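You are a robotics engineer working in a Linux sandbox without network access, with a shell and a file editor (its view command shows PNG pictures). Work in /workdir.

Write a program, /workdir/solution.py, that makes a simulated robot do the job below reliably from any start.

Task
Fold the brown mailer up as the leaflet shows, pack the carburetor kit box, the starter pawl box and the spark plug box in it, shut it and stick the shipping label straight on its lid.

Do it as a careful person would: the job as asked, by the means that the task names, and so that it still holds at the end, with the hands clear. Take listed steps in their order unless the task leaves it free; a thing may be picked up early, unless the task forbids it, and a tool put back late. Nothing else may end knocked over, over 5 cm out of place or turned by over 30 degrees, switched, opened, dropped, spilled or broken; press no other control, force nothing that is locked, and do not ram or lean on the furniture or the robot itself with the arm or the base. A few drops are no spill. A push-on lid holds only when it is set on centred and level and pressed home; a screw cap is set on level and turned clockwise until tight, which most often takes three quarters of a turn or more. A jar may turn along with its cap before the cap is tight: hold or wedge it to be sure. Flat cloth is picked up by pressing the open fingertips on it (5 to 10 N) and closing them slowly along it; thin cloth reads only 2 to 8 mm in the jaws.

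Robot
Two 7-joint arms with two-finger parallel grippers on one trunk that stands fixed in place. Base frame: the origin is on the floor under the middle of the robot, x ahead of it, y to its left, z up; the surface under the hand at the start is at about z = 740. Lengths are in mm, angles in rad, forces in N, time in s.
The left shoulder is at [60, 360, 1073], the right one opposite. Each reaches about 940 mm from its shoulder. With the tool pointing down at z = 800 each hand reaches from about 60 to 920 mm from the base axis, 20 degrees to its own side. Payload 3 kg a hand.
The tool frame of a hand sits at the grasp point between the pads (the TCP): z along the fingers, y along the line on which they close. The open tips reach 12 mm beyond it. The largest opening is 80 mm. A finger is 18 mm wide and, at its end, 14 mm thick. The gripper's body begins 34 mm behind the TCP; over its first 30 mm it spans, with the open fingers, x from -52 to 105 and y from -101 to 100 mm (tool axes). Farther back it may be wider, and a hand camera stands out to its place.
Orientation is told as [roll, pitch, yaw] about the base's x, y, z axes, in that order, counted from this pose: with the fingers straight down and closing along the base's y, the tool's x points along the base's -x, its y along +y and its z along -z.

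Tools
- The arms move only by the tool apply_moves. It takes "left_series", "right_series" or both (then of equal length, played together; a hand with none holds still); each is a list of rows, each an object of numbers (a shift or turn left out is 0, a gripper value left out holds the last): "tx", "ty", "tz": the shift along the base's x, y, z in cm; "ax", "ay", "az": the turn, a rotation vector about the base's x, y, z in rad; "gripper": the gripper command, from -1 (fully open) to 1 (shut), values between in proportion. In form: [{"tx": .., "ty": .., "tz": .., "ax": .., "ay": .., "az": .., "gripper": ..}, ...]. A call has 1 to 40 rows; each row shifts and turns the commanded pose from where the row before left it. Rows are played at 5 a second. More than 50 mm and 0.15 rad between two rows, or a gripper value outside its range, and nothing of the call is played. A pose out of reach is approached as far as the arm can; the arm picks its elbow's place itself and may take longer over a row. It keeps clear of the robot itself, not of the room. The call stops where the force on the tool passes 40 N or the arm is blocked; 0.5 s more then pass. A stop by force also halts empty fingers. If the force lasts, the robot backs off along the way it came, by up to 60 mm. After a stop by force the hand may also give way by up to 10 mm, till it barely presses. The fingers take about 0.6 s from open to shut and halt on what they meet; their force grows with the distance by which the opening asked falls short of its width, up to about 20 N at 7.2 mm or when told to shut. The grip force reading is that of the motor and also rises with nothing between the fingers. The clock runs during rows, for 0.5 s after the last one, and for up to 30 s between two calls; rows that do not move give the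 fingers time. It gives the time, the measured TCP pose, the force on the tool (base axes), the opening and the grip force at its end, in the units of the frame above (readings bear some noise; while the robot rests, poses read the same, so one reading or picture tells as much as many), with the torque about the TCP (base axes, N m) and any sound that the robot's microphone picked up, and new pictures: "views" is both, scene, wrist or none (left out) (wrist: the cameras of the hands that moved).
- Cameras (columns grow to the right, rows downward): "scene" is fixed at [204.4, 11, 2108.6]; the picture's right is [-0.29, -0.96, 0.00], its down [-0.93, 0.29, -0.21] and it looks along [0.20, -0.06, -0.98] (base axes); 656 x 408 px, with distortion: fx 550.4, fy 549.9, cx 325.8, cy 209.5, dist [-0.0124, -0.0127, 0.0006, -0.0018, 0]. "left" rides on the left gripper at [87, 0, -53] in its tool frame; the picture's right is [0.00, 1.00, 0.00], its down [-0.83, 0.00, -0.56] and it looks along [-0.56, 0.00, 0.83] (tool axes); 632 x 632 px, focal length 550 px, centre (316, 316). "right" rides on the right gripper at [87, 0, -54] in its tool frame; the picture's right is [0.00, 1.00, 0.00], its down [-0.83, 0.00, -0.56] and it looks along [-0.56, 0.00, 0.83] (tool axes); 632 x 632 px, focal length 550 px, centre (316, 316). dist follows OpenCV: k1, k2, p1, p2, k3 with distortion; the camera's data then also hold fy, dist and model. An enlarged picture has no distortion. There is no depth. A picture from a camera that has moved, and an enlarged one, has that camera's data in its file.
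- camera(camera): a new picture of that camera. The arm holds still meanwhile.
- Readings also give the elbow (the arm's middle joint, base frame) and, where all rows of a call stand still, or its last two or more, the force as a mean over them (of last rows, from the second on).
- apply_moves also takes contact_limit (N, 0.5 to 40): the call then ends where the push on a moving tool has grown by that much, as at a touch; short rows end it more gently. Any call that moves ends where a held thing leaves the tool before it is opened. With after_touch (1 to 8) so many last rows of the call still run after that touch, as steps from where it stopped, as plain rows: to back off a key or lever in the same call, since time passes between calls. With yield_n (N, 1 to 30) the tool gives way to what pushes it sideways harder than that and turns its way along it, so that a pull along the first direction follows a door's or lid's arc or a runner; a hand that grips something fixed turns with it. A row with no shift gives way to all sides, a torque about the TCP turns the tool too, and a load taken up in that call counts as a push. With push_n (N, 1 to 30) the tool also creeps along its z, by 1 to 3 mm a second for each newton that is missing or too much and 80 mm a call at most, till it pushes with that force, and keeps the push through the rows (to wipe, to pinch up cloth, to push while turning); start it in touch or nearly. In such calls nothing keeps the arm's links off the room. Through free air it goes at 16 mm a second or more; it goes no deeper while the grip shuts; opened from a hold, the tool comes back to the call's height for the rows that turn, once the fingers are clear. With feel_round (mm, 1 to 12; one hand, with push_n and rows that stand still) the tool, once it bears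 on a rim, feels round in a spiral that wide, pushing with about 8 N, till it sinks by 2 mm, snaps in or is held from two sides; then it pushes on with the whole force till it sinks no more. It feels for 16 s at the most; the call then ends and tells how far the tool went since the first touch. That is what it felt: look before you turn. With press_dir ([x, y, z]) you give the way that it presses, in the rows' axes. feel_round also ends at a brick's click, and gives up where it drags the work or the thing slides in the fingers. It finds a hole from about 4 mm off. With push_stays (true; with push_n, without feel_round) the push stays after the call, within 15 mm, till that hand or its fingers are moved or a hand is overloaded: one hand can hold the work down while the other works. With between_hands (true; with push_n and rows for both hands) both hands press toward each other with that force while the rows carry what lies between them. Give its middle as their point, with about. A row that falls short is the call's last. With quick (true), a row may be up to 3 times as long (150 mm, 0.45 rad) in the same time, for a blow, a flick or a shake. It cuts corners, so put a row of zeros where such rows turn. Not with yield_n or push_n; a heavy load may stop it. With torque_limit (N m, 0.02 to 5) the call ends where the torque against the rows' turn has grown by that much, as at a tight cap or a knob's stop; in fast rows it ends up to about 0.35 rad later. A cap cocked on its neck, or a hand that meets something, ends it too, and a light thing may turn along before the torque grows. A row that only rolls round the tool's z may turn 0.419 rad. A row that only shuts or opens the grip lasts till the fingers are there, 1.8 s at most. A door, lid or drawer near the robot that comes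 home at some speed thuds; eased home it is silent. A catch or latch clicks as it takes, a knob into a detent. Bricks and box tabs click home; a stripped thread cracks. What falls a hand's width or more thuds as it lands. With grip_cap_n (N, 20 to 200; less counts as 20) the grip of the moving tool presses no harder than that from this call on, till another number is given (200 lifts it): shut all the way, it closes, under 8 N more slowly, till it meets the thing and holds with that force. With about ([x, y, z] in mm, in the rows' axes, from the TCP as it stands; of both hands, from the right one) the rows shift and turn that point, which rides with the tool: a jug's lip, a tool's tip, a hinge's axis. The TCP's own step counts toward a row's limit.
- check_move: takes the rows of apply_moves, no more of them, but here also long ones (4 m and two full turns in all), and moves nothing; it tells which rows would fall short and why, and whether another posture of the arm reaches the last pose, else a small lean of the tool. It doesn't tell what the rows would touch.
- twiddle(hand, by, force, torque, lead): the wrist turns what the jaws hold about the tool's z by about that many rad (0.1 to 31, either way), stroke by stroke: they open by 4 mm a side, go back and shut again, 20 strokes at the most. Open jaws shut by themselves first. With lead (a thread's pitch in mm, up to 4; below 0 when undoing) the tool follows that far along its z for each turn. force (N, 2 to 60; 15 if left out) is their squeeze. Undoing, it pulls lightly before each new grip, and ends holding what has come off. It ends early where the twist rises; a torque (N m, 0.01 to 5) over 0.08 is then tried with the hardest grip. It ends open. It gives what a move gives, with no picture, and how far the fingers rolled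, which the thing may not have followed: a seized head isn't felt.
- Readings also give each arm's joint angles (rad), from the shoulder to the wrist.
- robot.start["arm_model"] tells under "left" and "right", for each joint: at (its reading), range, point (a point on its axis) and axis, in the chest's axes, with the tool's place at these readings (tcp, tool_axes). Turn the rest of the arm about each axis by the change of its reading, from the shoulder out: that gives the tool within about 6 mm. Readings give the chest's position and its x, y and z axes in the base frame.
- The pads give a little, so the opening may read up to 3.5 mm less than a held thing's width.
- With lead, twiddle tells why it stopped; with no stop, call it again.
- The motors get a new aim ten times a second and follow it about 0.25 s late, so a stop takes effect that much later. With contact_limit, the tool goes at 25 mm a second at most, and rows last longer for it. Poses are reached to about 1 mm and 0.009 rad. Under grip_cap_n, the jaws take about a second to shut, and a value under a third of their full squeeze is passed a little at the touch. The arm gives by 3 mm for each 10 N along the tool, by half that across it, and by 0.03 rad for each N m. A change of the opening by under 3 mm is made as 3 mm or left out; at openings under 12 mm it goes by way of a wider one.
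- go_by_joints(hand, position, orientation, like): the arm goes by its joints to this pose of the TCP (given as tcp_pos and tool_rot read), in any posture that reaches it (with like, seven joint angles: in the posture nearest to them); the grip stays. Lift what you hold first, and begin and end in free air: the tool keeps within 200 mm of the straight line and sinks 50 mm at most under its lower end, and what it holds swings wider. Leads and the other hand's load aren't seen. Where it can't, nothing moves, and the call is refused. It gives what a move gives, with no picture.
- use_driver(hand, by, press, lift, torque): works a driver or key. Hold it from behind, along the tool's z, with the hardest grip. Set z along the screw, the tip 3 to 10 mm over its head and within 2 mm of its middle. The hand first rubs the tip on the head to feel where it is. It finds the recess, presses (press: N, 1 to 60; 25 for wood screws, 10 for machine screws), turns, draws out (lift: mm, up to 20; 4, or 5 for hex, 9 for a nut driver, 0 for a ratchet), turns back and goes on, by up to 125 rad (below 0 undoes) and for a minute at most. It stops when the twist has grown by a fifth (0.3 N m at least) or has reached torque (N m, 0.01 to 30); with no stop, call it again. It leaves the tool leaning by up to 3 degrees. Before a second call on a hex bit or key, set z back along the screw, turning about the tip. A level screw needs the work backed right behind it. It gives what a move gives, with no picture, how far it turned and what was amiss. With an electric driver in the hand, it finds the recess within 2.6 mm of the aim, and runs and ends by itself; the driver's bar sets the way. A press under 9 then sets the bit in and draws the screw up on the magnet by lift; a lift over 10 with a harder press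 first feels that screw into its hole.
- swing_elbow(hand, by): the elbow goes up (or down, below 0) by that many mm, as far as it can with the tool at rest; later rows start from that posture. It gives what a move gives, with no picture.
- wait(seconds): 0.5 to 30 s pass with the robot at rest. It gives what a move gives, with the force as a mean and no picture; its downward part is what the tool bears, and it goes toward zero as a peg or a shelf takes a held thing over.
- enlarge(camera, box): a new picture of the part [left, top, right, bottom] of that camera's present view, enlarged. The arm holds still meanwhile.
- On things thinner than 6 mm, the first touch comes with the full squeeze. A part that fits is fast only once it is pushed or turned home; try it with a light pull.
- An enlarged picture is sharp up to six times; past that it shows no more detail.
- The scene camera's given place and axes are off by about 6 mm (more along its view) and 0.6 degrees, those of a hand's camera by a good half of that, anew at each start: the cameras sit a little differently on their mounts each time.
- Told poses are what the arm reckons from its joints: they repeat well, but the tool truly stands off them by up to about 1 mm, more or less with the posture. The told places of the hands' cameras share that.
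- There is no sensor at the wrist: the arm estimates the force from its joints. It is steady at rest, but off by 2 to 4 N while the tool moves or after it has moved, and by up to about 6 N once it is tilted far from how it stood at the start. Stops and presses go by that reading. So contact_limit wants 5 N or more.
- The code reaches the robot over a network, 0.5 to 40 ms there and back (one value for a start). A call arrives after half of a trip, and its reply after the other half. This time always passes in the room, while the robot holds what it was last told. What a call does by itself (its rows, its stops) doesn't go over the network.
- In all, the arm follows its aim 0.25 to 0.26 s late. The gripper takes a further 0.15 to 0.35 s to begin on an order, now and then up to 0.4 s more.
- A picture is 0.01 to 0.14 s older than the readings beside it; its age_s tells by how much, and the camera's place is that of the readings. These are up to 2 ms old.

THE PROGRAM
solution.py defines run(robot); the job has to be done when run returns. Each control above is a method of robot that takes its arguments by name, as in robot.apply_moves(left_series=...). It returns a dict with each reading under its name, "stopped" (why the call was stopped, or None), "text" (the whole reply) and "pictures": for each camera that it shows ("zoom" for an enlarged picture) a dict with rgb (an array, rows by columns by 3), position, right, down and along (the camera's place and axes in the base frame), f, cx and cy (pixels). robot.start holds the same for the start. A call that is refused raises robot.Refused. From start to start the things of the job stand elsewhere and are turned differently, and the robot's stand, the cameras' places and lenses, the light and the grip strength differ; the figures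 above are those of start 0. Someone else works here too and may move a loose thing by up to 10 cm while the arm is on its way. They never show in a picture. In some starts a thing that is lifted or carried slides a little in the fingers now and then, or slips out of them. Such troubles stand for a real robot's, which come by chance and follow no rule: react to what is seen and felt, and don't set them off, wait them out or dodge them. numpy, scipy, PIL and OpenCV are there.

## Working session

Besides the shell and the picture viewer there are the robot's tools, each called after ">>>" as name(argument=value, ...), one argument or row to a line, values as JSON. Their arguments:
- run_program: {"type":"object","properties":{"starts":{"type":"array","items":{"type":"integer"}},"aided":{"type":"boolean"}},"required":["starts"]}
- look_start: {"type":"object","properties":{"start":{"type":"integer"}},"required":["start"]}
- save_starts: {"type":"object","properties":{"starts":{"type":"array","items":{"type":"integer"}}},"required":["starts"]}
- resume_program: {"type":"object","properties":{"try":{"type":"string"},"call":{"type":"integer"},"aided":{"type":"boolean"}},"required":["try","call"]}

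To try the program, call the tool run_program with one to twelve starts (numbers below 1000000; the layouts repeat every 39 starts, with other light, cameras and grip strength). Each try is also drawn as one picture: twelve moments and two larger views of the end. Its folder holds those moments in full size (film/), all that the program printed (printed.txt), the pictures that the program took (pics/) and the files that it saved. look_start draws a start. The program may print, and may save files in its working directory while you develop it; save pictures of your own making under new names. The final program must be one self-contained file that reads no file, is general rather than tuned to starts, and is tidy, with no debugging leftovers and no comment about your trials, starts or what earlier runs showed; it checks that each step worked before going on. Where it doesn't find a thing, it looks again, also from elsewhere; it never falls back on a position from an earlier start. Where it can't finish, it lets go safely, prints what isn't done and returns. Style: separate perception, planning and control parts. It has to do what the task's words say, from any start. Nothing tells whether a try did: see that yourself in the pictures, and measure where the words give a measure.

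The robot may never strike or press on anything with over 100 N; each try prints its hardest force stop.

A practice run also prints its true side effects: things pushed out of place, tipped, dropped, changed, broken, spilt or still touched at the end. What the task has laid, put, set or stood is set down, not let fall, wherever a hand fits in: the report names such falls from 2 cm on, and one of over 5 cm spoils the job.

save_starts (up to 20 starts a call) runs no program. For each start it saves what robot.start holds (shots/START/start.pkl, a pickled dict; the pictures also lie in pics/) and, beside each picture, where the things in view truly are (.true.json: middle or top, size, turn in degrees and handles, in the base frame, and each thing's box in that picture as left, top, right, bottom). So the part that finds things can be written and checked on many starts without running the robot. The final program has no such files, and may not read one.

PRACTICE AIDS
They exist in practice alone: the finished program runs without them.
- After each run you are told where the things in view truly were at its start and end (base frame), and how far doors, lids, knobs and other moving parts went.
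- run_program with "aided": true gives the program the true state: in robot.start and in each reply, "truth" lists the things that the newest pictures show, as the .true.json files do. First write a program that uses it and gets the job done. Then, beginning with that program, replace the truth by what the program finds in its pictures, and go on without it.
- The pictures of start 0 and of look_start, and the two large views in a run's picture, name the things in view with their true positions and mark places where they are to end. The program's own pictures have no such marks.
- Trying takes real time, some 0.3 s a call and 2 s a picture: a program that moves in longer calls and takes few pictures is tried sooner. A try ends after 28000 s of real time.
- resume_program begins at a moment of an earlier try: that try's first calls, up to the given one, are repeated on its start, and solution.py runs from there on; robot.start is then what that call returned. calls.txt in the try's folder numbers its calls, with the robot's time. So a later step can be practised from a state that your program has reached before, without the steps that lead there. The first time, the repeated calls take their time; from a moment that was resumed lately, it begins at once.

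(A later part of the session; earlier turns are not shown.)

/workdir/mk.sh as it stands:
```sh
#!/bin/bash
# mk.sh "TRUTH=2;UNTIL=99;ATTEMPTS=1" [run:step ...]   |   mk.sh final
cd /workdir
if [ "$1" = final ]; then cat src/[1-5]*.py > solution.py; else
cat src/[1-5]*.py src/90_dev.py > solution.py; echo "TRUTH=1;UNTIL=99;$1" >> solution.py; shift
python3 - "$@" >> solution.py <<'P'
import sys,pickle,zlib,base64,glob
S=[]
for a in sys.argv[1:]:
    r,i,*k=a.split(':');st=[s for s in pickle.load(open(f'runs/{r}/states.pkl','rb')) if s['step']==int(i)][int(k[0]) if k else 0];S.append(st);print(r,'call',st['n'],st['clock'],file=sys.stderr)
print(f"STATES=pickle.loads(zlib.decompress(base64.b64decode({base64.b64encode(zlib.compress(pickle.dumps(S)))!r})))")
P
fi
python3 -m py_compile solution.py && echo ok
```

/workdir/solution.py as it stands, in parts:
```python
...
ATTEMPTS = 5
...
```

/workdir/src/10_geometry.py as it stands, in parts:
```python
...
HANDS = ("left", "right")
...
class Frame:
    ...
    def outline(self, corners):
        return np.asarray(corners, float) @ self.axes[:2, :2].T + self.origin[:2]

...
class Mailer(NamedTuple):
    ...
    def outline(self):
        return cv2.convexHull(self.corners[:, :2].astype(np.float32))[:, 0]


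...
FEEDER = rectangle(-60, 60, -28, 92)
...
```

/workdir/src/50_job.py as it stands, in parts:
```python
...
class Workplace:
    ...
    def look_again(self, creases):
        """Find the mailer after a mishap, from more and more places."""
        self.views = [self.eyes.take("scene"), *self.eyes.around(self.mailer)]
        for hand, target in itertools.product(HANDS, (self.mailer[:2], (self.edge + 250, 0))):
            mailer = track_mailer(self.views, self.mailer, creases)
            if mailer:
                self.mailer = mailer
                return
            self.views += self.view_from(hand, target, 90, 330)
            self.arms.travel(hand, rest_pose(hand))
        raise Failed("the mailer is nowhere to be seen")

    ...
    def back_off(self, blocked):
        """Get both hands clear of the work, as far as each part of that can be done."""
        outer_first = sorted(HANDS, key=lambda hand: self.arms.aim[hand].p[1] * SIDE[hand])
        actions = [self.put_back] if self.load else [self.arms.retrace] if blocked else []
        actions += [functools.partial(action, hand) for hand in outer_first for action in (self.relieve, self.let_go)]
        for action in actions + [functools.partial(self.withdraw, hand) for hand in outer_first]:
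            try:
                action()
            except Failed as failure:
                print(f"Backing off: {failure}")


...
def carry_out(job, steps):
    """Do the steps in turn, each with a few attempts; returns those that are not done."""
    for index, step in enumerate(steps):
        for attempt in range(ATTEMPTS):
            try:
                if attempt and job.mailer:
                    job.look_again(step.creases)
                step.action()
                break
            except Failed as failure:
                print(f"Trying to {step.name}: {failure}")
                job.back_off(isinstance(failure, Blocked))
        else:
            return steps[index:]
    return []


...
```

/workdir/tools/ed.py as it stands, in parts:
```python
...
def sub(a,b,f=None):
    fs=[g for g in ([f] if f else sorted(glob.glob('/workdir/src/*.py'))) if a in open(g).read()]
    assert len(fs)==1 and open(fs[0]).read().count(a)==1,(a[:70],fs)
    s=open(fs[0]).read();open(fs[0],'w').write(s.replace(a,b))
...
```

```bash
cd /workdir && cat src/30_planning.py
```

```text
# ======================================================================================
# Planning
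# ======================================================================================

TABLE_FRAME = Frame((0, 0), -90)         # the mailer is worked on with its front toward the robot
FREE_DEPTH = 465                         # the blank keeps to this much of the table
LEAFLET_DEPTH = 522                      # the leaflet stands behind this much of it
MIDDLE = vec(0, 60)                      # the flat blank's centre of weight
FOOTPRINT_CELL = 4.0


def rest_pose(hand):
    return TABLE_FRAME.of(hand).pose(390, 510, 230, 90, width=80)


def viewing_pose(hand, target, turn, height=260):
    """A pose within easy reach from which the hand's camera sees the table round a point."""
    ahead = 0.67 * (height + 66) - 100
    pose = Frame(target, -90).of(hand).pose(20 + ahead * sin(turn), -ahead * cos(turn), height, turn, width=80)
    outward = np.clip(-SIDE[hand] * pose.p[1], -40, 440)
    return pose._replace(p=vec(np.clip(pose.p[0], 420 + max(outward - 200, 0) / 3, 700),
                               -SIDE[hand] * outward, pose.p[2]))


def standby_pose(hand, mailer, width):
    """Beside the mailer and above the feeder, with the camera on the mailer."""
    outward = 250 - SIDE[hand] * mailer.y
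    x = max(mailer.x, 60 + np.sqrt(max(430 ** 2 - (340 - outward) ** 2, 0)))
    return TABLE_FRAME.of(hand).pose(outward, x, 175, 90, (6, 0), width)


def leanest(hand, pose_at, lean):
    """The pose for the greatest lean, up to the given one, that the arm can reach."""
    while lean > 0 and slack(hand, pose_at(lean)) < 14:
        lean = max(0, lean - 1)
    return pose_at(lean)


# ---- sliding the flat blank


def footprint_map():
    """The distance from the flat blank's outline, negative inside, on a grid round its middle."""
    mask = np.zeros((200, 200), np.uint8)
    for panel in PANELS.values():
        cv2.fillConvexPoly(mask, np.round((panel.outline - MIDDLE) / FOOTPRINT_CELL + 100).astype(np.int32), 1)
    outside, inside = (cv2.distanceTransform(image, cv2.DIST_L2, 5) for image in (1 - mask, mask))
    return (outside - inside).T * FOOTPRINT_CELL


FOOTPRINT = footprint_map()
BLANK_HULL = cv2.convexHull(np.concatenate([panel.outline for panel in PANELS.values()])
                            .astype(np.float32))[:, 0] - MIDDLE


def place_of(mailer):
    """A place of the blank is the x and y of its middle, and its yaw."""
    return vec(*mailer.frame.point(*MIDDLE)[:2], mailer.yaw)


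def blank_at(place):
    return Mailer.flat(*Frame(place, place[2]).point(*-MIDDLE)[:2], wrap(place[2], -90))


def carried(places, points):
    """Points given from the blank's middle, in the base frame for each place."""
    c, s = cos(places[..., 2:]), sin(places[..., 2:])
    u, v = points.T
    return places[..., :1] + c * u - s * v, places[..., 1:2] + s * u + c * v


def footprint_distance(u, v):
    return FOOTPRINT[tuple(np.clip(axis / FOOTPRINT_CELL + 100.5, 0, 199).astype(int) for axis in (u, v))]


def clearance(places, outline):
    """The gap between the flat blank at each place and a small outline on the table."""
    points = np.concatenate([np.linspace(start, end, 4, endpoint=False)
                             for start, end in zip(outline, np.roll(outline, -1, 0))])
    c, s = cos(places[..., 2:]), sin(places[..., 2:])
    x, y = points[:, 0] - places[..., :1], points[:, 1] - places[..., 1:2]
    return footprint_distance(c * x + s * y, c * y - s * x).min(-1)


def polygon_distance(x, y, outline):
    """A lower bound of the distance of points from a convex outline; negative inside."""
    gaps = []
    for start, end in zip(outline, np.roll(outline, -1, 0)):
        normal = unit((end - start)[::-1] * (1, -1))
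        normal *= np.sign(normal @ (start - outline.mean(0)))
        gaps.append((x - start[0]) * normal[0] + (y - start[1]) * normal[1])
    return np.max(gaps, 0)


def panel_depth(points):
    """How far points, given from the blank's middle, lie within their panels."""
    return -np.min([polygon_distance(*(points + MIDDLE).T, panel.outline) for panel in PANELS.values()], 0)


def outline_gap(one, other):
    """A lower bound of the gap between two convex outlines; negative where they overlap."""
    def rim(outline):
        return np.linspace(outline, np.roll(outline, -1, 0), 8, endpoint=False).reshape(-1, 2).T

    return min(polygon_distance(*rim(one), other).min(), polygon_distance(*rim(other), one).min())


class WorkPlaces(NamedTuple):
    """The mailer's x and y for the front wall, for the back wall, for the sides, and from the packing on."""

    front: tuple
    back: tuple
    sides: tuple
    packing: tuple

    @property
    def swept(self):
        stops = [place_of(Mailer.flat(*place, -90)) for place in self[:3]]
        return np.r_[np.linspace(*stops[:2], 3), np.linspace(*stops[1:], 6)]

    def gap(self, box):
        """How far a box is from where the mailer will go, and from the room that the left hand needs."""
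        room = (Frame(self.back, -90).outline(rectangle(-225, 0, 255, 305)),
                Frame(self.packing, -90).outline(rectangle(-215, 215, -110, 260)))
        return min(clearance(self.swept, box.outline).min(), *(outline_gap(box.outline, area) for area in room))


def plan_work_places(edge, feeder, present_y):
    """The front wall has to overhang the table, and the right hand needs room beside the feeder."""
    back = np.clip(430, edge + 60, edge + 100)
    least_y = max(np.clip(present_y, -50, 0), np.interp(back, (430, 520), (-50, 60)))
    packing_y = np.interp(edge, (370, 450), (-40, 40))
    options = []
    for y, farther, aside in itertools.product(np.arange(least_y, least_y + 240, 20), range(0, 161, 20), (0, 30, 60)):
        x = back + farther
        cramped = 360 - np.hypot(x - 145, 234 - abs(y + aside))
        places = WorkPlaces((edge + 100, y), (back, y), (x, y + aside),
                            (min(x, max(edge + 70, 440)), np.clip(packing_y, y + aside - 110, y + aside)))
        options.append((y + aside + farther / 3 + 10 * max(cramped, 0) + 10 * max(x - 520, 0), places))
    for _, places in sorted(options):
        room = [Frame(places.sides, -90).outline(area)
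                for area in (rectangle(0, 326, -110, 150), rectangle(0, 405, -22, 22))]
        if min(clearance(places.swept, feeder).min(), *(outline_gap(area, feeder) for area in room)) > 14:
            return places
    raise Failed("there is no room to work beside the label feeder")


def boxes_in_the_way(paths, work, boxes):
    """For each box and each path, whether it would be run into, there or later on."""
    return np.array([(clearance(paths, box.outline).min(-1) < 14) | (work.gap(box) < 22) for box in boxes])


def plan_slide(start, work, edge, feeder, boxes):
    """Places that take the blank to the table's edge, round the feeder and round most boxes."""
    goal = place_of(Mailer.flat(*work.front, -90))
    shortest = wrap(goal[2] - start[2])
    turns = [shortest] + [shortest - 360 * np.sign(shortest)] * int(abs(shortest) > 110)
    shares = [(0, 1), (0, 0), (1, 1), (0, 0.5), (0.5, 1), (0.5, 0.5)]
    stations = [(start[:2] + goal[:2]) / 2, start[:2],
                *itertools.product(np.arange(edge + 60, edge + 320, 25), np.arange(-240, 280, 25))]
    corners = np.array([[start, (*station, start[2] + turn * early), (*station, start[2] + turn * late),
                         (*goal[:2], start[2] + turn)]
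                        for turn in turns for early, late in shares for station in stations])

    def sampled(corners, counts):
        return np.concatenate([np.linspace(corners[..., leg, :], corners[..., leg + 1, :], count + 1, axis=-2)[..., 1:, :]
                               for leg, count in enumerate(counts)], -2)

    paths = sampled(corners, (8, 4 + int(max(map(abs, turns)) / 14), 8))
    reach, present = carried(paths, BLANK_HULL)[0], carried(start, BLANK_HULL)[0]
    trespass = np.max([min(16, clearance(start, feeder) - 2) - clearance(paths, feeder),
                       reach.max(-1) - max(edge + FREE_DEPTH, present.max() + 3),
                       min(180, present.min() - 3) - reach.min(-1),
                       min(edge + 50, start[0] - 3) - paths[..., 0]], 0).max(-1)
    legs = np.linalg.norm(np.diff(corners, axis=1) * (1, 1, 2.5), axis=2)
    best = np.argmin(legs.sum(1) + 100 * np.maximum(trespass, 0) + 300 * boxes_in_the_way(paths, work, boxes).sum(0))
    return np.r_[[start], sampled(corners[best], np.ceil(legs[best] / 12).astype(int))]


@functools.cache
def stroke_grasps():
    """Pairs of points well within panels of the blank, each with the way from its first to its second."""
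    grasps = [(vec(u, v) + np.outer((-half, half), (cos(angle), sin(angle))), angle)
              for u, v, half, angle in itertools.product(range(-60, 61, 15), range(-60, 61, 15), (115, 130),
                                                         range(0, 360, 15))]
    depths = panel_depth(np.concatenate([points for points, _ in grasps])).reshape(-1, 2).min(1)
    return list(itertools.compress(grasps, depths > 19))


def plan_stroke(path, edge, feeder):
    """Two points of the blank to press on, and for how many places of the path they serve."""
    best = (-1, -np.inf, None)
    for points, angle in stroke_grasps():
        skew = wrap(path[:, 2] + angle + 90)
        x, y = carried(path, points)
        hand = np.array([(0, -100), (0, -50), (0, 0), (0, 50), (0, 100), (55, 0), (105, 0)])
        right = carried(np.c_[x[:, 1], y[:, 1], skew - 90], hand)
        fits = ((abs(skew) < 46) & (x.min(1) > max(edge + 18, 300)) & (x.max(1) < min(edge + 400, 790))
                & (y[:, 0] > -130) & (y[:, 1] < 130) & (polygon_distance(*right, feeder).min(1) > 34))
        count = int(np.argmin(np.r_[fits, False]))
        merit = -np.linalg.norm(points.mean(0)) - abs(skew[:max(count, 1)]).max()
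        if (count, merit) > best[:2]:
            best = (count, merit, (points, angle))
    return best[0], best[2]


def pressing_poses(place, grasp, height):
    """Both hands on their points of the blank."""
    points, angle = grasp
    yaw = wrap(place[2] + angle, -90)
    return {hand: Frame((x, y), yaw).of(hand).pose(0, 0, height, 90)
            for hand, x, y in zip(HANDS, *carried(place, points))}


# ---- the small boxes

GRIP_DEPTH = 12.5
GRIP_PLAY = 16                           # the fingers come down this much wider than a box
HAND_OUTLINE = np.array([(-52, -17), (-20, -102), (20, -102), (108, -20), (108, 20), (20, 102), (-20, 102), (-52, 17)])


def plan_parking(box, others, path, work, edge):
    """The nearest free spot for a box, out of the way; None if there is none."""
    spots = [box._replace(x=x, y=y) for x in np.arange(edge + 70, min(edge + 390, 790), 20)
             for y in np.arange(160, 561, 20) if np.hypot(x - 60, y - 360) > 380]
    for spot in sorted(spots, key=lambda spot: np.hypot(spot.x - box.x, spot.y - box.y)):
        if (all(outline_gap(spot.outline, other.outline) > 40 for other in others)
                and min(clearance(path, spot.outline).min(), work.gap(spot)) > 38):
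            return spot
    return None


def box_grasp(hand, box, above, opening, lean=None):
    """The fingers round the top of a box, `above` higher and `opening` wider than it.

    Unless `lean` is given, the hand leans toward its shoulder no more than the arm's reach asks for.
    """
    if lean is None:
        return leanest(hand, lambda upright: box_grasp(hand, box, above, opening, 20 - upright), 20)
    shoulder = vec(60, -360 * SIDE[hand], box.floor)
    facing = bearing(box.x - shoulder[0], box.y - shoulder[1]) + 15 * SIDE[hand]
    frame = Frame((box.x, box.y), wrap(box.yaw, facing, 180) - 90, height=box.floor)
    inward = unit(frame.local(shoulder)[:2])
    return frame.pose(0, 0, box.size[2] - GRIP_DEPTH + above, 0, inward * lean, box.size[1] + opening)


def overreach(hand, box, edge):
    """How much nearer a box must be for the upright hand to get round it, clear of the leaflet."""
    return max(box.x + 102 * abs(sin(box.yaw)) + 20 * abs(cos(box.yaw)) - edge - LEAFLET_DEPTH,
               4 - slack(hand, box_grasp(hand, box, 0, 0, lean=0)))


def crowding(hand, box, others, mailer):
    """How much room the fingers lack among other boxes, or the hand beside the folded mailer."""
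    span, pose = (box.size[1] + GRIP_PLAY) / 2 + FINGER, box_grasp(hand, box, 0, 0, lean=0)
    fingers = Frame((box.x, box.y), box.yaw).outline(rectangle(-9, 9, -span, span))
    gaps = [outline_gap(fingers, other.outline) for other in others]
    if mailer.folds["front wall"] > 20:
        gaps.append(outline_gap(pose.p[:2] + HAND_OUTLINE @ pose.axes[:2, :2].T, mailer.outline))
    return 2 - min(gaps, default=99)


def drawing_pose(hand, box, way):
    """The edge of the shut fingertips on top of a box, with the hand leaning the way it will draw it."""
    heading = bearing(*way[:2])
    frame = Frame((box.x, box.y), wrap(heading, 40 * SIDE[hand], 180) - 90, height=box.floor)
    ahead = np.sign(frame.way(0, 1) @ way)
    return frame.pose(0, -4 * ahead, box.size[2], 0, (0, 20 * ahead), 0, (-9 * ahead, 0, TIP))


def plan_drawing(hand, box, others, mailer, edge):
    """The shift that lets the hand get round a box."""
    outlines = [thing.outline for thing in (mailer, *others)]

    def gaps(shift):
        return np.minimum([outline_gap(box.shifted(shift).outline, outline) for outline in outlines], 12)

    def cost(shift):
        spot, pose = box.shifted(shift), drawing_pose(hand, box, shift)
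        lacks = (overreach(hand, spot, edge) + 15, crowding(hand, spot, others, mailer) + 12, edge + 50 - spot.x,
                 abs(spot.y) - max(560, abs(box.y)), 8 - slack(hand, pose),
                 pose.drawn_back(34).p[0] + 102 * abs(pose.axes[0, 1]) - edge - LEAFLET_DEPTH,
                 3 * max((gaps(0 * X) - gaps(share * shift)).max() for share in (0.3, 1)))
        return np.linalg.norm(shift) + 10 * np.maximum(lacks, 0).sum()

    return min((rotation(Z, heading) @ X * distance
                for heading in range(0, 360, 30) for distance in (20, 35, 55, 80, 115)), key=cost)


def box_lookout(hand, box, edge):
    return box_grasp(hand, box._replace(yaw=0) if overreach(hand, box, edge) > 0 else box, 128, GRIP_PLAY)


def round_the_lid(hand, mailer, start, end):
    """The way from one pose to another that keeps to the side of the open mailer."""
    beside = -SIDE[hand] * max(265 - SIDE[hand] * mailer.y, *(-SIDE[hand] * pose.p[1] for pose in (start, end)))
    if max(start.p[0], end.p[0]) < mailer.x + 30:
        return [end]
    return [pose._replace(p=vec(max(pose.p[0], 440), beside, pose.p[2])) for pose in (start, end)] + [end]


# where the boxes go: across the mailer, lean of the hand, height of the fingertips
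PACKING = {"carburetor kit box": (-40, 12, 16.5),
           "starter pawl box": (44, -12, 15.5),
           "spark plug box": (4, 0, 25.5)}


def packing_pose(frame, name, above, width):
    u, lean, height = PACKING[name]
    return frame.pose(u, 4, height + above, 0, (lean, 0), width)


# ---- the front and back walls; `end` is -1 for the front one and 1 for the back one


def behind(frame, end, distance, height, lean, up=0, width=14):
    """Fingers side by side outside a wall, their leading edge (`up` from the tips) at a place."""
    return frame.pose(0, end * distance, height, 180, (0, end * lean), width, (-9 * end, 0, TIP - up))


def under_front_wall(frame, angle):
    """The free edge of the front wall rides on the sides of the fingers."""
    return behind(frame, -1, WALL_CREASE + 64.1 * cos(angle), 64.1 * sin(angle), np.interp(angle, (0, 18), (28, 33)),
                  np.interp(angle, (0, 52), (13, 9)))


def on_wall(frame, end, angle):
    """The fingertips push on the outside of a wall."""
    lean = np.interp(angle, (55, 120), (35, 44)) if end < 0 else np.interp(angle, (125, 145), (40, 38))
    off = CARD / 2 + max(0, 18 * sin(lean + angle - 180))
    return behind(frame, end, WALL_CREASE + 56 * cos(angle) + off * sin(angle),
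                  CARD / 2 + 56 * sin(angle) - off * cos(angle), lean)


FAR_PINCH = 126                          # so far across, a hand takes the other half of the front wall


def wall_pinch(frame, width, roll=0, height=36):
    """The fingers round the front wall; `roll` tips the mailer about its side crease under this hand."""
    return frame.pose(SIDE_CREASE - 33 * cos(roll) + height * sin(roll), -WALL_CREASE - height * sin(5),
                      33 * sin(roll) + height * cos(roll), 90, (17 + roll, -5), width)


def tipping_blank(frame, pinch, angle):
    """The right hand's pinch with the blank tipped onto its far right corner."""
    pivot, turn = frame.point(142, 219), rotation(frame.way(-0.55, 0.83), angle)
    return Pose.from_axes("right", pivot + turn @ (pinch.p - pivot), turn @ pinch.axes, pinch.width)


def scoop(frame, u, height):
    """The outer pad of the open left hand, slanted like a shovel, beside the tuck flap."""
    return frame.pose(u, 277, height, 180, (38, 0), 80, (0, 40, TIP))


def scoop_swing(frame, angle):
    """The pad carries the tuck flap round the back crease, and gets behind it on the way."""
    radius = np.interp(angle, (10, 55, 75, 105), (211, 213, 204, 199))
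    u = np.interp(angle, (55, 80), (82, 62))
    sideways = np.interp(angle, (11, 25, 60, 90), (38, 48, 48, 25))
    return leanest("left", lambda away: frame.pose(
        u, WALL_CREASE + radius * cos(angle), CARD / 2 + radius * sin(angle), 180, (sideways, away), 80,
        (-9, 40, TIP - np.interp(angle, (11, 25, 60, 90), (28, 25, 25, 12)))), np.interp(angle, (25, 60), (0, 32)))


def behind_flap(frame, angle):
    return leanest("left", lambda lean: behind(frame, 1, WALL_CREASE + 212 * cos(angle), 212 * sin(angle), lean), 35)


def way_behind_lid(frame, wall):
    """Down beside the tuck flap of the half-raised lid, and under it toward the back wall."""
    edge = WALL_CREASE + (WALL + LID + FLAP) * cos(wall)
    stops = ((10, 12, 128, 22), (84, 12, 115, 22), (84, 12, 32, 22), (20, 8, 30, 22), (0, -32, 30, 35))
    return [leanest("left", functools.partial(behind, frame.moved(aside), 1, edge + beyond, height), lean)
            for aside, beyond, height, lean in stops]


# ---- the ears


def on_ear(frame, end, wall, angle, gap=0):
    """A finger on the outside of an ear, for the angles of its wall and of the ear itself."""
    up, inward = vec(0, end * cos(wall), sin(wall)), vec(0, -end * sin(wall), cos(wall))
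    along, outside = cos(angle) * X + sin(angle) * inward, sin(angle) * X - cos(angle) * inward
    touch = (vec(EAR_CREASE, end * WALL_CREASE, CARD / 2) + (34 - 38 * cos(wall) * sin(angle)) * up
             + np.interp(angle, (90, 130), (41, 47)) * along + (CARD / 2 + gap) * outside)
    if end < 0:
        turn = np.interp(angle, (60, 150), (0, -18))
        half = FINGER * abs(sin(angle - turn)) + 9 * abs(cos(angle - turn))
        return frame.pose(*(touch + half * outside)[:2], 35, turn)
    lean, swing = np.interp(angle, (0, 30, 60, 100, 150), (30, 19, 11, 9, 14)), np.clip(angle, 0, 90)
    return frame.pose(*(touch - (touch[2] - 35) * np.radians(lean) * along)[:2], 35, 90 - swing,
                      lean * vec(cos(swing), -sin(swing)), 80, (np.interp(angle, (85, 100), (0, -9)), -40, TIP))


def strip_holder(frame, height):
    return frame.pose(185, 0, height, 90, (18, 0), 80)


def on_ear_top(frame, wall, above=0):
    """A fingertip on the top edge of a folded back ear, for the angle of the back wall."""
    return frame.pose(96.5, WALL_CREASE + 60.3 * cos(wall) - 33 * sin(wall) - 2,
                      CARD / 2 + 60.3 * sin(wall) + 33 * cos(wall) + above, 0, (0, -8), 80, (0, 46.6, TIP))


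# ---- the side walls


def under_strip(frame, u, height):
    return frame.pose(u, 0, height, 0, (20, 0), 36, (0, 18 + FINGER, TIP - 16))


def on_side(frame, outer, top, inner, radius, lean, width=None, sink=0):
    """The inner finger on the inner wall, `radius` from its crease, for the strip's three angles.

    Without a width, the other finger backs the outer wall.
    """
    def way(angle):
        return vec(cos(angle), sin(angle))

    slope = outer + top + inner
    crease = vec(SIDE_CREASE, CARD / 2) + 65 * way(outer) + 6.5 * way(outer + top)
    if slope < 90 - lean:
        touch, face, up = crease + 61.8 * way(slope), FINGER, 61.8 - radius
    else:
        touch, face, up = crease + radius * way(slope) + CARD / 2 * way(slope - 90), FINGER * (slope < 180 - lean), 0
    if width is None:
        width = (101.9 + touch[1] * cos(outer) - touch[0]) / cos(lean)
    return frame.pose(touch[0], 0, touch[1] - sink, 0, (lean, 0), width, (0, width / 2 + face, TIP - up))


# arguments of on_side
SIDE_RAISING = ((35, 8, 7, 46, 20, 36), (45, 13, 12, 46, 20, 36))
SIDE_CREASING = ((60, 15, 15, 44, 18, 36), (80, 20, 15, 42, 12, 36), (60, 13, 12, 44, 18, 36),
                 (40, 9, 9, 46, 20, 36), (32, 6, 6, 46, 20, 36))
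SIDE_OVER_EARS = ((60, 20, 15, 44, 20, 42), (75, 30, 15, 42, 22, 49), (85, 44, 14, 40, 24, 49),
                  (88, 57, 15, 40, 24, 49), (89.5, 64, 16, 40, 24))
SIDE_DOWN = ((89.5, 80, 16, 40, 24), (89.5, 90, 26, 40, 19), (89.5, 94, 38, 40, 13), (89.5, 95, 52, 40, 6),
             (89.5, 94, 65, 41, 0))


def squeezing(frame, height, width):
    """The hand leans inward, so that the closing finger lifts the inner wall's tabs over the base."""
    return frame.pose(107, 0, height, 0, (-14, 0), width, (0, -width / 2, TIP))


def round_side(frame, height, width):
    """The fingers round a doubled side wall."""
    return frame.pose(100.9 - max(width, 9.3) / 2, 0, height, width=width)


# ---- the lid


def lid_hands(mailer):
    """The hand that works the lid, which must not be cramped, and the one that holds the rim."""
    return HANDS if np.hypot(mailer.x - 60, mailer.y - 360) > 490 else HANDS[::-1]


class Lid:
    """The lid's hinge, its way up from there, its inward normal and its flap's crease."""

    def __init__(self, wall, slope):
        self.wall, self.slope = wall, slope
        self.hinge = vec(0, WALL_CREASE + WALL * cos(wall), CARD / 2 + WALL * sin(wall))
        self.up, self.inward = vec(0, cos(slope), sin(slope)), vec(0, -sin(slope), cos(slope))
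        self.crease = self.hinge + LID * self.up

    @classmethod
    def of(cls, mailer):
        return cls(mailer.folds["back wall"], mailer.folds["back wall"] + mailer.folds["lid"])

    def at(self, slope):
        return Lid(self.wall, slope)


def flap_pinch(frame, outward, lid, flap, radius, width):
    """The fingers round the tuck flap, `radius` from its crease, with the hand slanted `outward`."""
    way = vec(0, cos(lid.slope + flap), sin(lid.slope + flap))
    return frame.aimed(lid.crease + radius * way + 45 * X, -way * cos(outward) - X * sin(outward),
                       (0, -way[2], way[1]), width)


def on_wing(frame, lid, angle, back=0):
    """A finger on the outside of a lid wing."""
    def ways(angle):
        return cos(angle) * X + sin(angle) * lid.inward, sin(angle) * X - cos(angle) * lid.inward

    (along, outside), (hand_along, hand_outside) = ways(angle), ways(np.clip(angle, 0, 90))
    lean = np.interp(angle, (0, 90, 150), (18, 28, 52))
    fingers = -cos(lean) * lid.up - sin(lean) * hand_along
    touch = (lid.hinge + WING_CREASE * X + 72 * lid.up + np.interp(angle, (90, 130), (41, 46)) * along
             + CARD / 2 * outside)
    return frame.aimed(touch - back * fingers, fingers, -hand_outside, 30,
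                       (np.interp(angle, (85, 100), (0, -9)), -15, TIP))


def rim_holder(frame, height):
    return frame.pose(96, -25, height, 90, (38, 0), 40, (-9, 0, TIP))


def peg(frame, lid, flap, loose=0, back=0):
    """One fingertip on the tuck flap and one on the lid, which keeps the flap folded."""
    def pose(rake):
        spread = 180 - flap - rake
        way = vec(0, cos(lid.slope + flap), sin(lid.slope + flap))
        fingers = vec(0, cos(lid.slope + 180 - rake), sin(lid.slope + 180 - rake))
        width = 34 * sin(spread) + max(0, 34 * cos(spread)) * np.tan(np.radians(rake)) + 3.4 + loose
        touch = lid.crease + 34 * way + CARD / 2 * vec(0, way[2], -way[1]) + 15 * X
        touch -= (back + max(0, -FINGER * np.tan(np.radians(90 - spread)))) * fingers
        return frame.aimed(touch, fingers, (0, fingers[2], -fingers[1]), width, (0, width / 2, TIP))

    best = np.interp(lid.slope, (55, 90, 120, 160), (0, 18, 33, 38))
    return leanest(frame.hand, lambda spare: pose(best - 15 + spare), 15)


def on_lid(frame, v, height, lean=0):
    """The back fingertip on the lid."""
    return frame.pose(15, v, height, 90, (0, -lean), 56, (0, -28, TIP))


# ---- the label


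NIP_REACH = 37                           # the held label's middle lies this far beyond the fingertips
LABEL_SAG = 12


class Nip(NamedTuple):
    """How the right hand holds the label: its lean to the free end, and its skew and offset in the pads' plane."""

    lean: float
    skew: float
    offset: tuple = (0, 0)

    def label_at(self, frame, v, height):
        """The middle and the axes of the label when it is nipped at a place in a frame."""
        axes = frame.axes @ rotation(X, self.lean - 90)
        return frame.point(0, v, height) + NIP_REACH * axes[:, 1], axes

    def pose(self, frame, v, height, width=0):
        """The pose that goes with `label_at`; the lower pad stays where it is as the hand opens."""
        tilt = rotation(X, self.lean - 90)
        return frame.aimed(vec(0, v, height) - tilt[:, :2] @ self.offset, tilt @ rotation(Z, self.skew) @ Y,
                           -tilt[:, 2], width, (0, width / 2, TIP))

    def slid(self, across, along, turn):
        """The nip after the label is seen to have slid in it."""
        beyond = vec(0, NIP_REACH)
        offset = rotation(Z, -turn)[:2, :2] @ (beyond + self.offset + (across, along)) - beyond
        return Nip(self.lean, self.skew - turn, offset)


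def plan_nip(arm, label):
    """The way of holding the label that keeps the arm's joints well within their ranges."""
    def merit(nip):
        joints = arm.posture(nip.pose(label, -40, -13), 45)
        raised = nip.pose(label, -20, 120)
        return (min(arm.ease(joints, nip.pose(label, -40, -13)), arm.ease(arm.reach(joints, raised), raised), 0.22)
                - abs(nip.lean - 45) / 200 - abs(nip.skew) / 250)

    return max((Nip(lean, skew) for lean in (45, 38) for skew in (0, -20, 20)), key=merit)


def label_place(mailer):
    """Where the leaflet shows the label on the lid."""
    return Frame(mailer.frame.point(20, 2), mailer.yaw, height=TABLE + RIM + 1)


def dabbing(place, v, height, lean=25):
    """The left fingertips side by side over the label, leaning away from the right hand."""
    return place.of("left").pose(0, v, height, 180, (0, lean), 28, (-9, 0, TIP))
```

```bash
cd /workdir && cat tools/ed.py && cat > /tmp/e5.py <<'E'
import sys; sys.path.insert(0,'tools')
from ed import *
sub('''    @property
    def feeder(self):
        return self.label.outline(FEEDER)
''','''    @property
    def feeder(self):
        return self.label.outline(FEEDER)

    @property
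    def free_hands(self):
        return ("left",) if self.nip else HANDS
''')
sub('''itertools.product(HANDS, (self.mailer[:2], (self.edge + 250, 0))):''','''itertools.product(self.free_hands, (self.mailer[:2], (self.edge + 250, 0))):''')
sub('''        """Get both hands clear of the work, as far as each part of that can be done."""
        outer_first = sorted(HANDS, key''','''        """Get the hands clear of the work, as far as each part of that can be done; the label stays held."""
        outer_first = sorted(self.free_hands, key''')
sub('''                print(f"Trying to {step.name}: {failure}")
''','''                print(f"Trying to {step.name}: {failure}")
                if attempt == ATTEMPTS - 1:
                    job.nip = None
''')
E
python3 /tmp/e5.py && ./mk.sh "TRUTH=0;UNTIL=99;ATTEMPTS=3" && cat dev/dry2.py | head -120
```

```text
import glob
def sub(a,b,f=None):
    fs=[g for g in ([f] if f else sorted(glob.glob('/workdir/src/*.py'))) if a in open(g).read()]
    assert len(fs)==1 and open(fs[0]).read().count(a)==1,(a[:70],fs)
    s=open(fs[0]).read();open(fs[0],'w').write(s.replace(a,b))
def between(a,z,b):
    """replace from a up to (not including) z"""
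    fs=[g for g in sorted(glob.glob('/workdir/src/*.py')) if a in open(g).read()];assert len(fs)==1,(a,fs)
    s=open(fs[0]).read();assert s.count(a)==1,a;i=s.index(a);j=s.index(z,i+1) if z else len(s);open(fs[0],'w').write(s[:i]+b+s[j:])
ok
"""kinematic dry run: python3 dev/dry2.py layouts [from to]"""
import sys,pickle,json,types,collections,numpy as np
sys.path.insert(0,'/workdir')
src=''.join(open(f).read() for f in sorted(__import__('glob').glob('/workdir/src/[1-5]*.py')))
S=types.ModuleType('sol');exec(compile(src,'sol','exec'),S.__dict__);globals().update({k:v for k,v in S.__dict__.items() if k[0]!='_'})
np.set_printoptions(precision=1,suppress=True,linewidth=200)
EDGE=json.load(open('/workdir/tools/edges.json'))
def parts(w):
    P={'body':((-20,-102,-108),(20,102,-34)),'cam':((72,-20,-83),(108,20,-50)),'stalk':((20,-10,-95),(72,10,-70)),'blk':((-52,-17,-84),(-20,17,-46)),'l7':((-42,-42,-260),(42,42,-108)),
       'f+':((-9,w/2,-8),(9,w/2+13.3,12.2)),'f-':((-9,-w/2-13.3,-8),(9,-w/2,12.2)),'u+':((-10,w/2+2,-34),(10,w/2+23,-14)),'u-':((-10,-w/2-23,-34),(10,-w/2-2,-14))}
    return list(P),np.array([v[0] for v in P.values()],float),np.array([v[1] for v in P.values()],float)
def cloud(lo,hi,d=14): return np.stack(np.meshgrid(*[np.linspace(a,b,int((b-a)/d)+2) for a,b in zip(lo,hi)]),-1).reshape(-1,3)
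def boxd(pts,lo,hi):
    q=np.maximum(lo[:,None]-pts,pts-hi[:,None]);return np.linalg.norm(np.maximum(q,0),axis=2)+np.minimum(q.max(2),0)
PC={k:(lambda g,p:g[polygon_distance(*g.T,p.outline)<1])(cloud(p.outline.min(0).tolist()+[0],p.outline.max(0).tolist()+[0],12)[::2,:2],p) for k,p in PANELS.items()}
def links(K,q):
    c,C,P,Ax=K.forward(q);a=Ax[5]*K.side
    L=[(P[3],P[3]*.45+P[4]*.55,62),(P[3]*.45+P[4]*.55+a*45,P[4]+a*70,45),(P[4],P[4]+a*60,52),(P[4],c-C[:,2]*215,50),(c-C[:,2]*155,c-C[:,2]*245,48)]
    return np.concatenate([np.c_[np.linspace(a,b,6),[r]*6] for a,b,r in L])
class Fake:
    class Refused(Exception):pass
    def __init__(s,n):
        st=pickle.load(open(f'/workdir/shots/{n}/start.pkl','rb'));st.update(text='',stopped=None);s.lay=n;s.start=st;s.s=dict(st);s.t=0;s.n=0
        s.K={h:Kinematics(st['arm_model'][h],h,vec(*st['chest position'])) for h in HANDS};s.q={h:vec(*st[h+'_joint angles']) for h in HANDS}
        s.K['left'].low[1]=s.K['right'].low[1]=-1.73
        s.P={h:(vec(*st[h+'_tcp_pos']),Rotation.from_euler('xyz',st[h+'_tool_rot']).as_matrix()@FINGERS_DOWN) for h in HANDS}
        s.T={}
        for c in('scene','left','right'):s.T.update({t['name']:t for t in json.load(open(f'/workdir/shots/{n}/pics/000_{c}.true.json'))['things']})
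        s.edge=EDGE[str(n)];t=s.T['shipping label'];s.label=Frame(t['centre'],t['yaw'],height=815)
        s.feeder=cloud((-60,-28,-75),(60,92,0),15)@s.label.axes.T+s.label.origin;s.worst={};s.card=None
        s.leaf=np.array([(s.edge+490+z*.3,y,740+z) for y in range(-250,251,25) for z in range(0,266,22)])
    def where(s):
        f=sys._getframe(2);L=[]
        while f:
            if f.f_code.co_filename=='sol' and isinstance(f.f_locals.get('self'),Workplace):L.append(f'{f.f_code.co_name}:{f.f_lineno-L0}')
            f=f.f_back
        return f'{s.step}.'+'<'.join(L[:2])
    def note(s,k,v,lim):
        if v<lim:k=(s.at,k);s.worst[k]=min(s.worst.get(k,1e9),v)
    def check(s,P,q,moving,free):
        J=s.job
        if J.mailer and s.card is not J.mailer:
            s.card=J.mailer;pl=J.mailer.placements();s.pts=np.concatenate([PC[k]@R[:,:2].T+t for k,(R,t) in pl.items()]);s.names=[k for k in pl for _ in PC[k]]
        Kk={h:links(s.K[h],q[h]) for h in HANDS};H={h:parts(s.s[h+'_grip_width']) for h in HANDS}
        a,b=Kk.values();s.note('arms',(np.linalg.norm(a[:,None,:3]-b[:,:3],axis=2)-a[:,3:]-b[:,3]).min(),20)
        for h in HANDS:
            o=OTHER[h];N,lo,hi=H[h];loc=lambda X_:(X_-P[h][0])@P[h][1]
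            d=boxd(loc(Kk[o][:,:3]),lo[:4],hi[:4])-Kk[o][:,3];s.note(h[0]+' hand/arm',d.min(),25)
            if h not in moving:continue
            m=np.minimum(q[h]-s.K[h].low,s.K[h].high-q[h]);s.note(f'{h[0]} j{m.argmin()+1}',m.min()*100,10);s.note(h[0]+' j2neg',q[h][1]*100,0)
            if np.linalg.norm(P[h][0]-P[o][0])<330:
                pts=np.concatenate([cloud(l,u,22) for l,u in zip(*H[o][1:])])@P[o][1].T+P[o][0];d=boxd(loc(pts),lo,hi).min(1);s.note(f'{h[0]} {N[d.argmin()]}/hand',d.min(),15)
            V=np.array([list(itertools.product(*zip(l,u))) for l,u in zip(lo,hi)])@P[h][1].T+P[h][0];z=np.where(V[...,0]>s.edge,V[...,2],999).min(1)[:9 if free else 5];s.note(f'{h[0]} {N[z.argmin()]}/table',z.min()-740,6)
            s.note(h[0]+' arm/table',(Kk[h][:,2]-Kk[h][:,3]).min()-740,20)
            for name,pts,k,lim in(('feeder',s.feeder,9 if 'label' not in s.at else 5,10),('leaflet',s.leaf,9,10)):
                d=boxd(loc(pts),lo[:k],hi[:k]).min(1);s.note(f'{h[0]} {N[d.argmin()]}/{name}',d.min(),lim)
            if s.card and (free or '-c' in sys.argv):
                k=9 if free else 5;d=boxd(loc(s.pts),lo[:k],hi[:k]);i,j=np.unravel_index(d.argmin(),d.shape);s.note(f'{h[0]} {N[i]}/{s.names[j]}',d.min(),10 if free else 3)
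                d=np.linalg.norm(Kk[h][:,None,:3]-s.pts[::3],axis=2)-Kk[h][:,3:];s.note(f'{h[0]} arm/card',d.min(),5)
            for n,B in J.boxes.items():
                if np.linalg.norm(P[h][0][:2]-B[:2])<200 and not('pick_box' in s.at or 'pack' in s.at or 'park' in s.at):
                    d=boxd(loc(B.corners),lo,hi).min(1);s.note(f'{h[0]} {N[d.argmin()]}/box',d.min(),10)
    def reply(s):
        for h in HANDS:s.s.update({h+'_tcp_pos':s.P[h][0].tolist(),h+'_tool_rot':Rotation.from_matrix(s.P[h][1]@FINGERS_DOWN).as_euler('xyz').tolist(),h+'_joint angles':s.q[h].tolist()})
        s.n+=1;return dict(s.s)
    def solve(s,h,q):
        p,R=s.P[h];pose=types.SimpleNamespace(p=p,axes=R);q=np.clip(s.K[h].reach(q,pose,3),s.K[h].low,s.K[h].high);e=np.linalg.norm(s.K[h].forward(q)[0]-p);s.note(h[0]+' reach',-e,-2.5);return q
    def apply_moves(s,left_series=None,right_series=None,**kw):
        R={h:r for h,r in(('left',left_series),('right',right_series)) if r};s.at=s.where();n=len(next(iter(R.values())));s.t+=n*.2+.5;assert n<=40
        for i in range(n):
            moved=False
            for h,rows in R.items():
                r=rows[i];d=vec(r['tx'],r['ty'],r['tz'])*10;a=vec(r['ax'],r['ay'],r['az']);assert np.linalg.norm(d)<=50 and np.linalg.norm(a)<=.15,(s.at,d,a)
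                s.P[h]=(s.P[h][0]+d,Rotation.from_rotvec(a).as_matrix()@s.P[h][1]);s.s[h+'_grip_width']=round(40*(1-r['gripper']),1)
                if abs(np.r_[d,a]).max()>1e-6:s.q[h]=s.solve(h,s.q[h]);moved=True
                s.s[h+'_wrist_force']=[0,0,kw.get('push_n',0)]
            if moved and (i%2 or i==n-1):s.check(s.P,s.q,R,False)
        return s.reply()
    def go_by_joints(s,hand,position,orientation,like):
        h=hand;s.at=s.where()+'T';q0=s.q[h];s.P[h]=(vec(*position),Rotation.from_euler('xyz',orientation).as_matrix()@FINGERS_DOWN);s.q[h]=s.solve(h,vec(*like));D=abs(s.q[h]-q0).max();s.t+=.6+D*1.4;s.s[h+'_wrist_force']=[0,0,0]
        for t in np.linspace(0,1,int(D/.12)+2)[1:]:
            q=q0+(s.q[h]-q0)*t;s.check({**s.P,h:s.K[h].forward(q)[:2]},{**s.q,h:q},[h],True)
        return s.reply()
    def wait(s,seconds):s.t+=seconds;return s.reply()
class Blind:
    def __getattr__(s,k):return lambda *a,**k:None
class Dry(Job):
    def __init__(s,r):
        super().__init__(r);s.r=r;r.job=s;s.eyes=Blind();real=s.arms.width
        def width(h):
            f=sys._getframe(1);n=f.f_code.co_name
            return {'pinch':2.9,'pinch_flap':2.9,'roll_side':9.1,'lock_side':9.1,'pick_label':.4}.get(n) or (f.f_locals['box'].size[1] if 'box' in f.f_locals else real(h))
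        s.arms.width=width
    def survey(s):
        T=s.r.T;t=T['brown mailer'];s.mailer=Mailer.flat(*t['centre'][:2],t['yaw']);s.edge=s.r.edge;s.label=s.r.label
        s.boxes={k:Box(*T[k]['centre'][:2],T[k]['yaw'],BOX_SIZES[k]) if k in T else Box(s.edge+300,480,0,BOX_SIZES[k]) for k in BOX_SIZES}
        for h in HANDS:s.arms.unfold(h,rest_pose(h))
    def look(s,worked=None,*a,**k):s.views=[None];s.mailer=s.mailer.folded(worked or {})
    def search(s,finder,views,hand):
        L=sys._getframe(1).f_locals;return s.boxes[L['name']] if 'name' in L else s.label
    def confirm(s):pass
    def draw_box(s,h,n):b=s.boxes[n];super().draw_box(h,n);print('draw',s.r.lay,s.r.step,n[:5],vec(*b[:3]),vec(*s.boxes[n][:2])-b[:2],round(overreach(h,b,s.edge)),round(crowding(h,b,s.other_boxes(n),s.mailer)))
    def set_down(s,*a):super().set_down(*a);s.done=True
S.find_box=lambda *a:None
S.print_map=lambda *a:None
S.find_print=lambda *a,**k:None if 'offset' in sys._getframe(1).f_locals else vec(0,0,0)
S.box_in_mailer=lambda *a:'box' in sys._getframe(1).f_locals
L0=src[:src.index('ENDS = {')].count('\n')-6
def one(n):
    r=Fake(n);j=Dry(r);err=''
    for i,(name,f,_) in enumerate(j.steps()[:TO]):
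        r.step=i
        try:f()
        except Failed as e:err=f'{name}: {e}';break
        if i<FROM:r.worst={}
    return n,r.worst,err,r.t,r.n,tuple(j.places or ())
a=[x for x in sys.argv[1:] if x[0]!='-'];FROM,TO=(int(a[1]),int(a[2])) if len(a)>1 else (0,99)
if __name__=='__main__':
    import multiprocessing as mp
    A=collections.defaultdict(list)
```

```bash
cd /workdir && OMP_NUM_THREADS=1 timeout 500 python3 dev/dry2.py 7,14,25,32 2>&1 | tail -40
```

```text
7 675s 354 calls [503.  20. 463.  20. 463.  20. 463.  -7.] 
14 715s 376 calls [357.  30. 357.  30. 477.  60. 440. -40.] 
25 680s 354 calls [499.5 -13.9 459.5 -13.9 459.5 -13.9 459.5 -13.9] 
32 694s 363 calls [402.  10. 402.  10. 482.  70. 440. -40.] 
0.T | l j2neg -11@14,-6@7 ; r j2neg -2@25
1.stroke:273<place_blank:263T | l body/hand 14@25
2.fold_front_wall:368 | r cam/hand 15@7,15@14(x4)
3.press:112<hold_base:379 | r j7 0@14,7@32
4.fold_back_wall:422 | r j7 8@14
12.draw_box:309<pick_box:319 | l f-/leaflet -2@25 ; l blk/leaflet -3@25
12.draw_box:310<pick_box:319 | l blk/leaflet 4@25
12.pick_box:321<pack:343 | l body/leaflet 10@25
12.pick_box:322<pack:343 | l body/leaflet 4@25
18.take_label:632<lay_label:663T | r j6 4@14
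```

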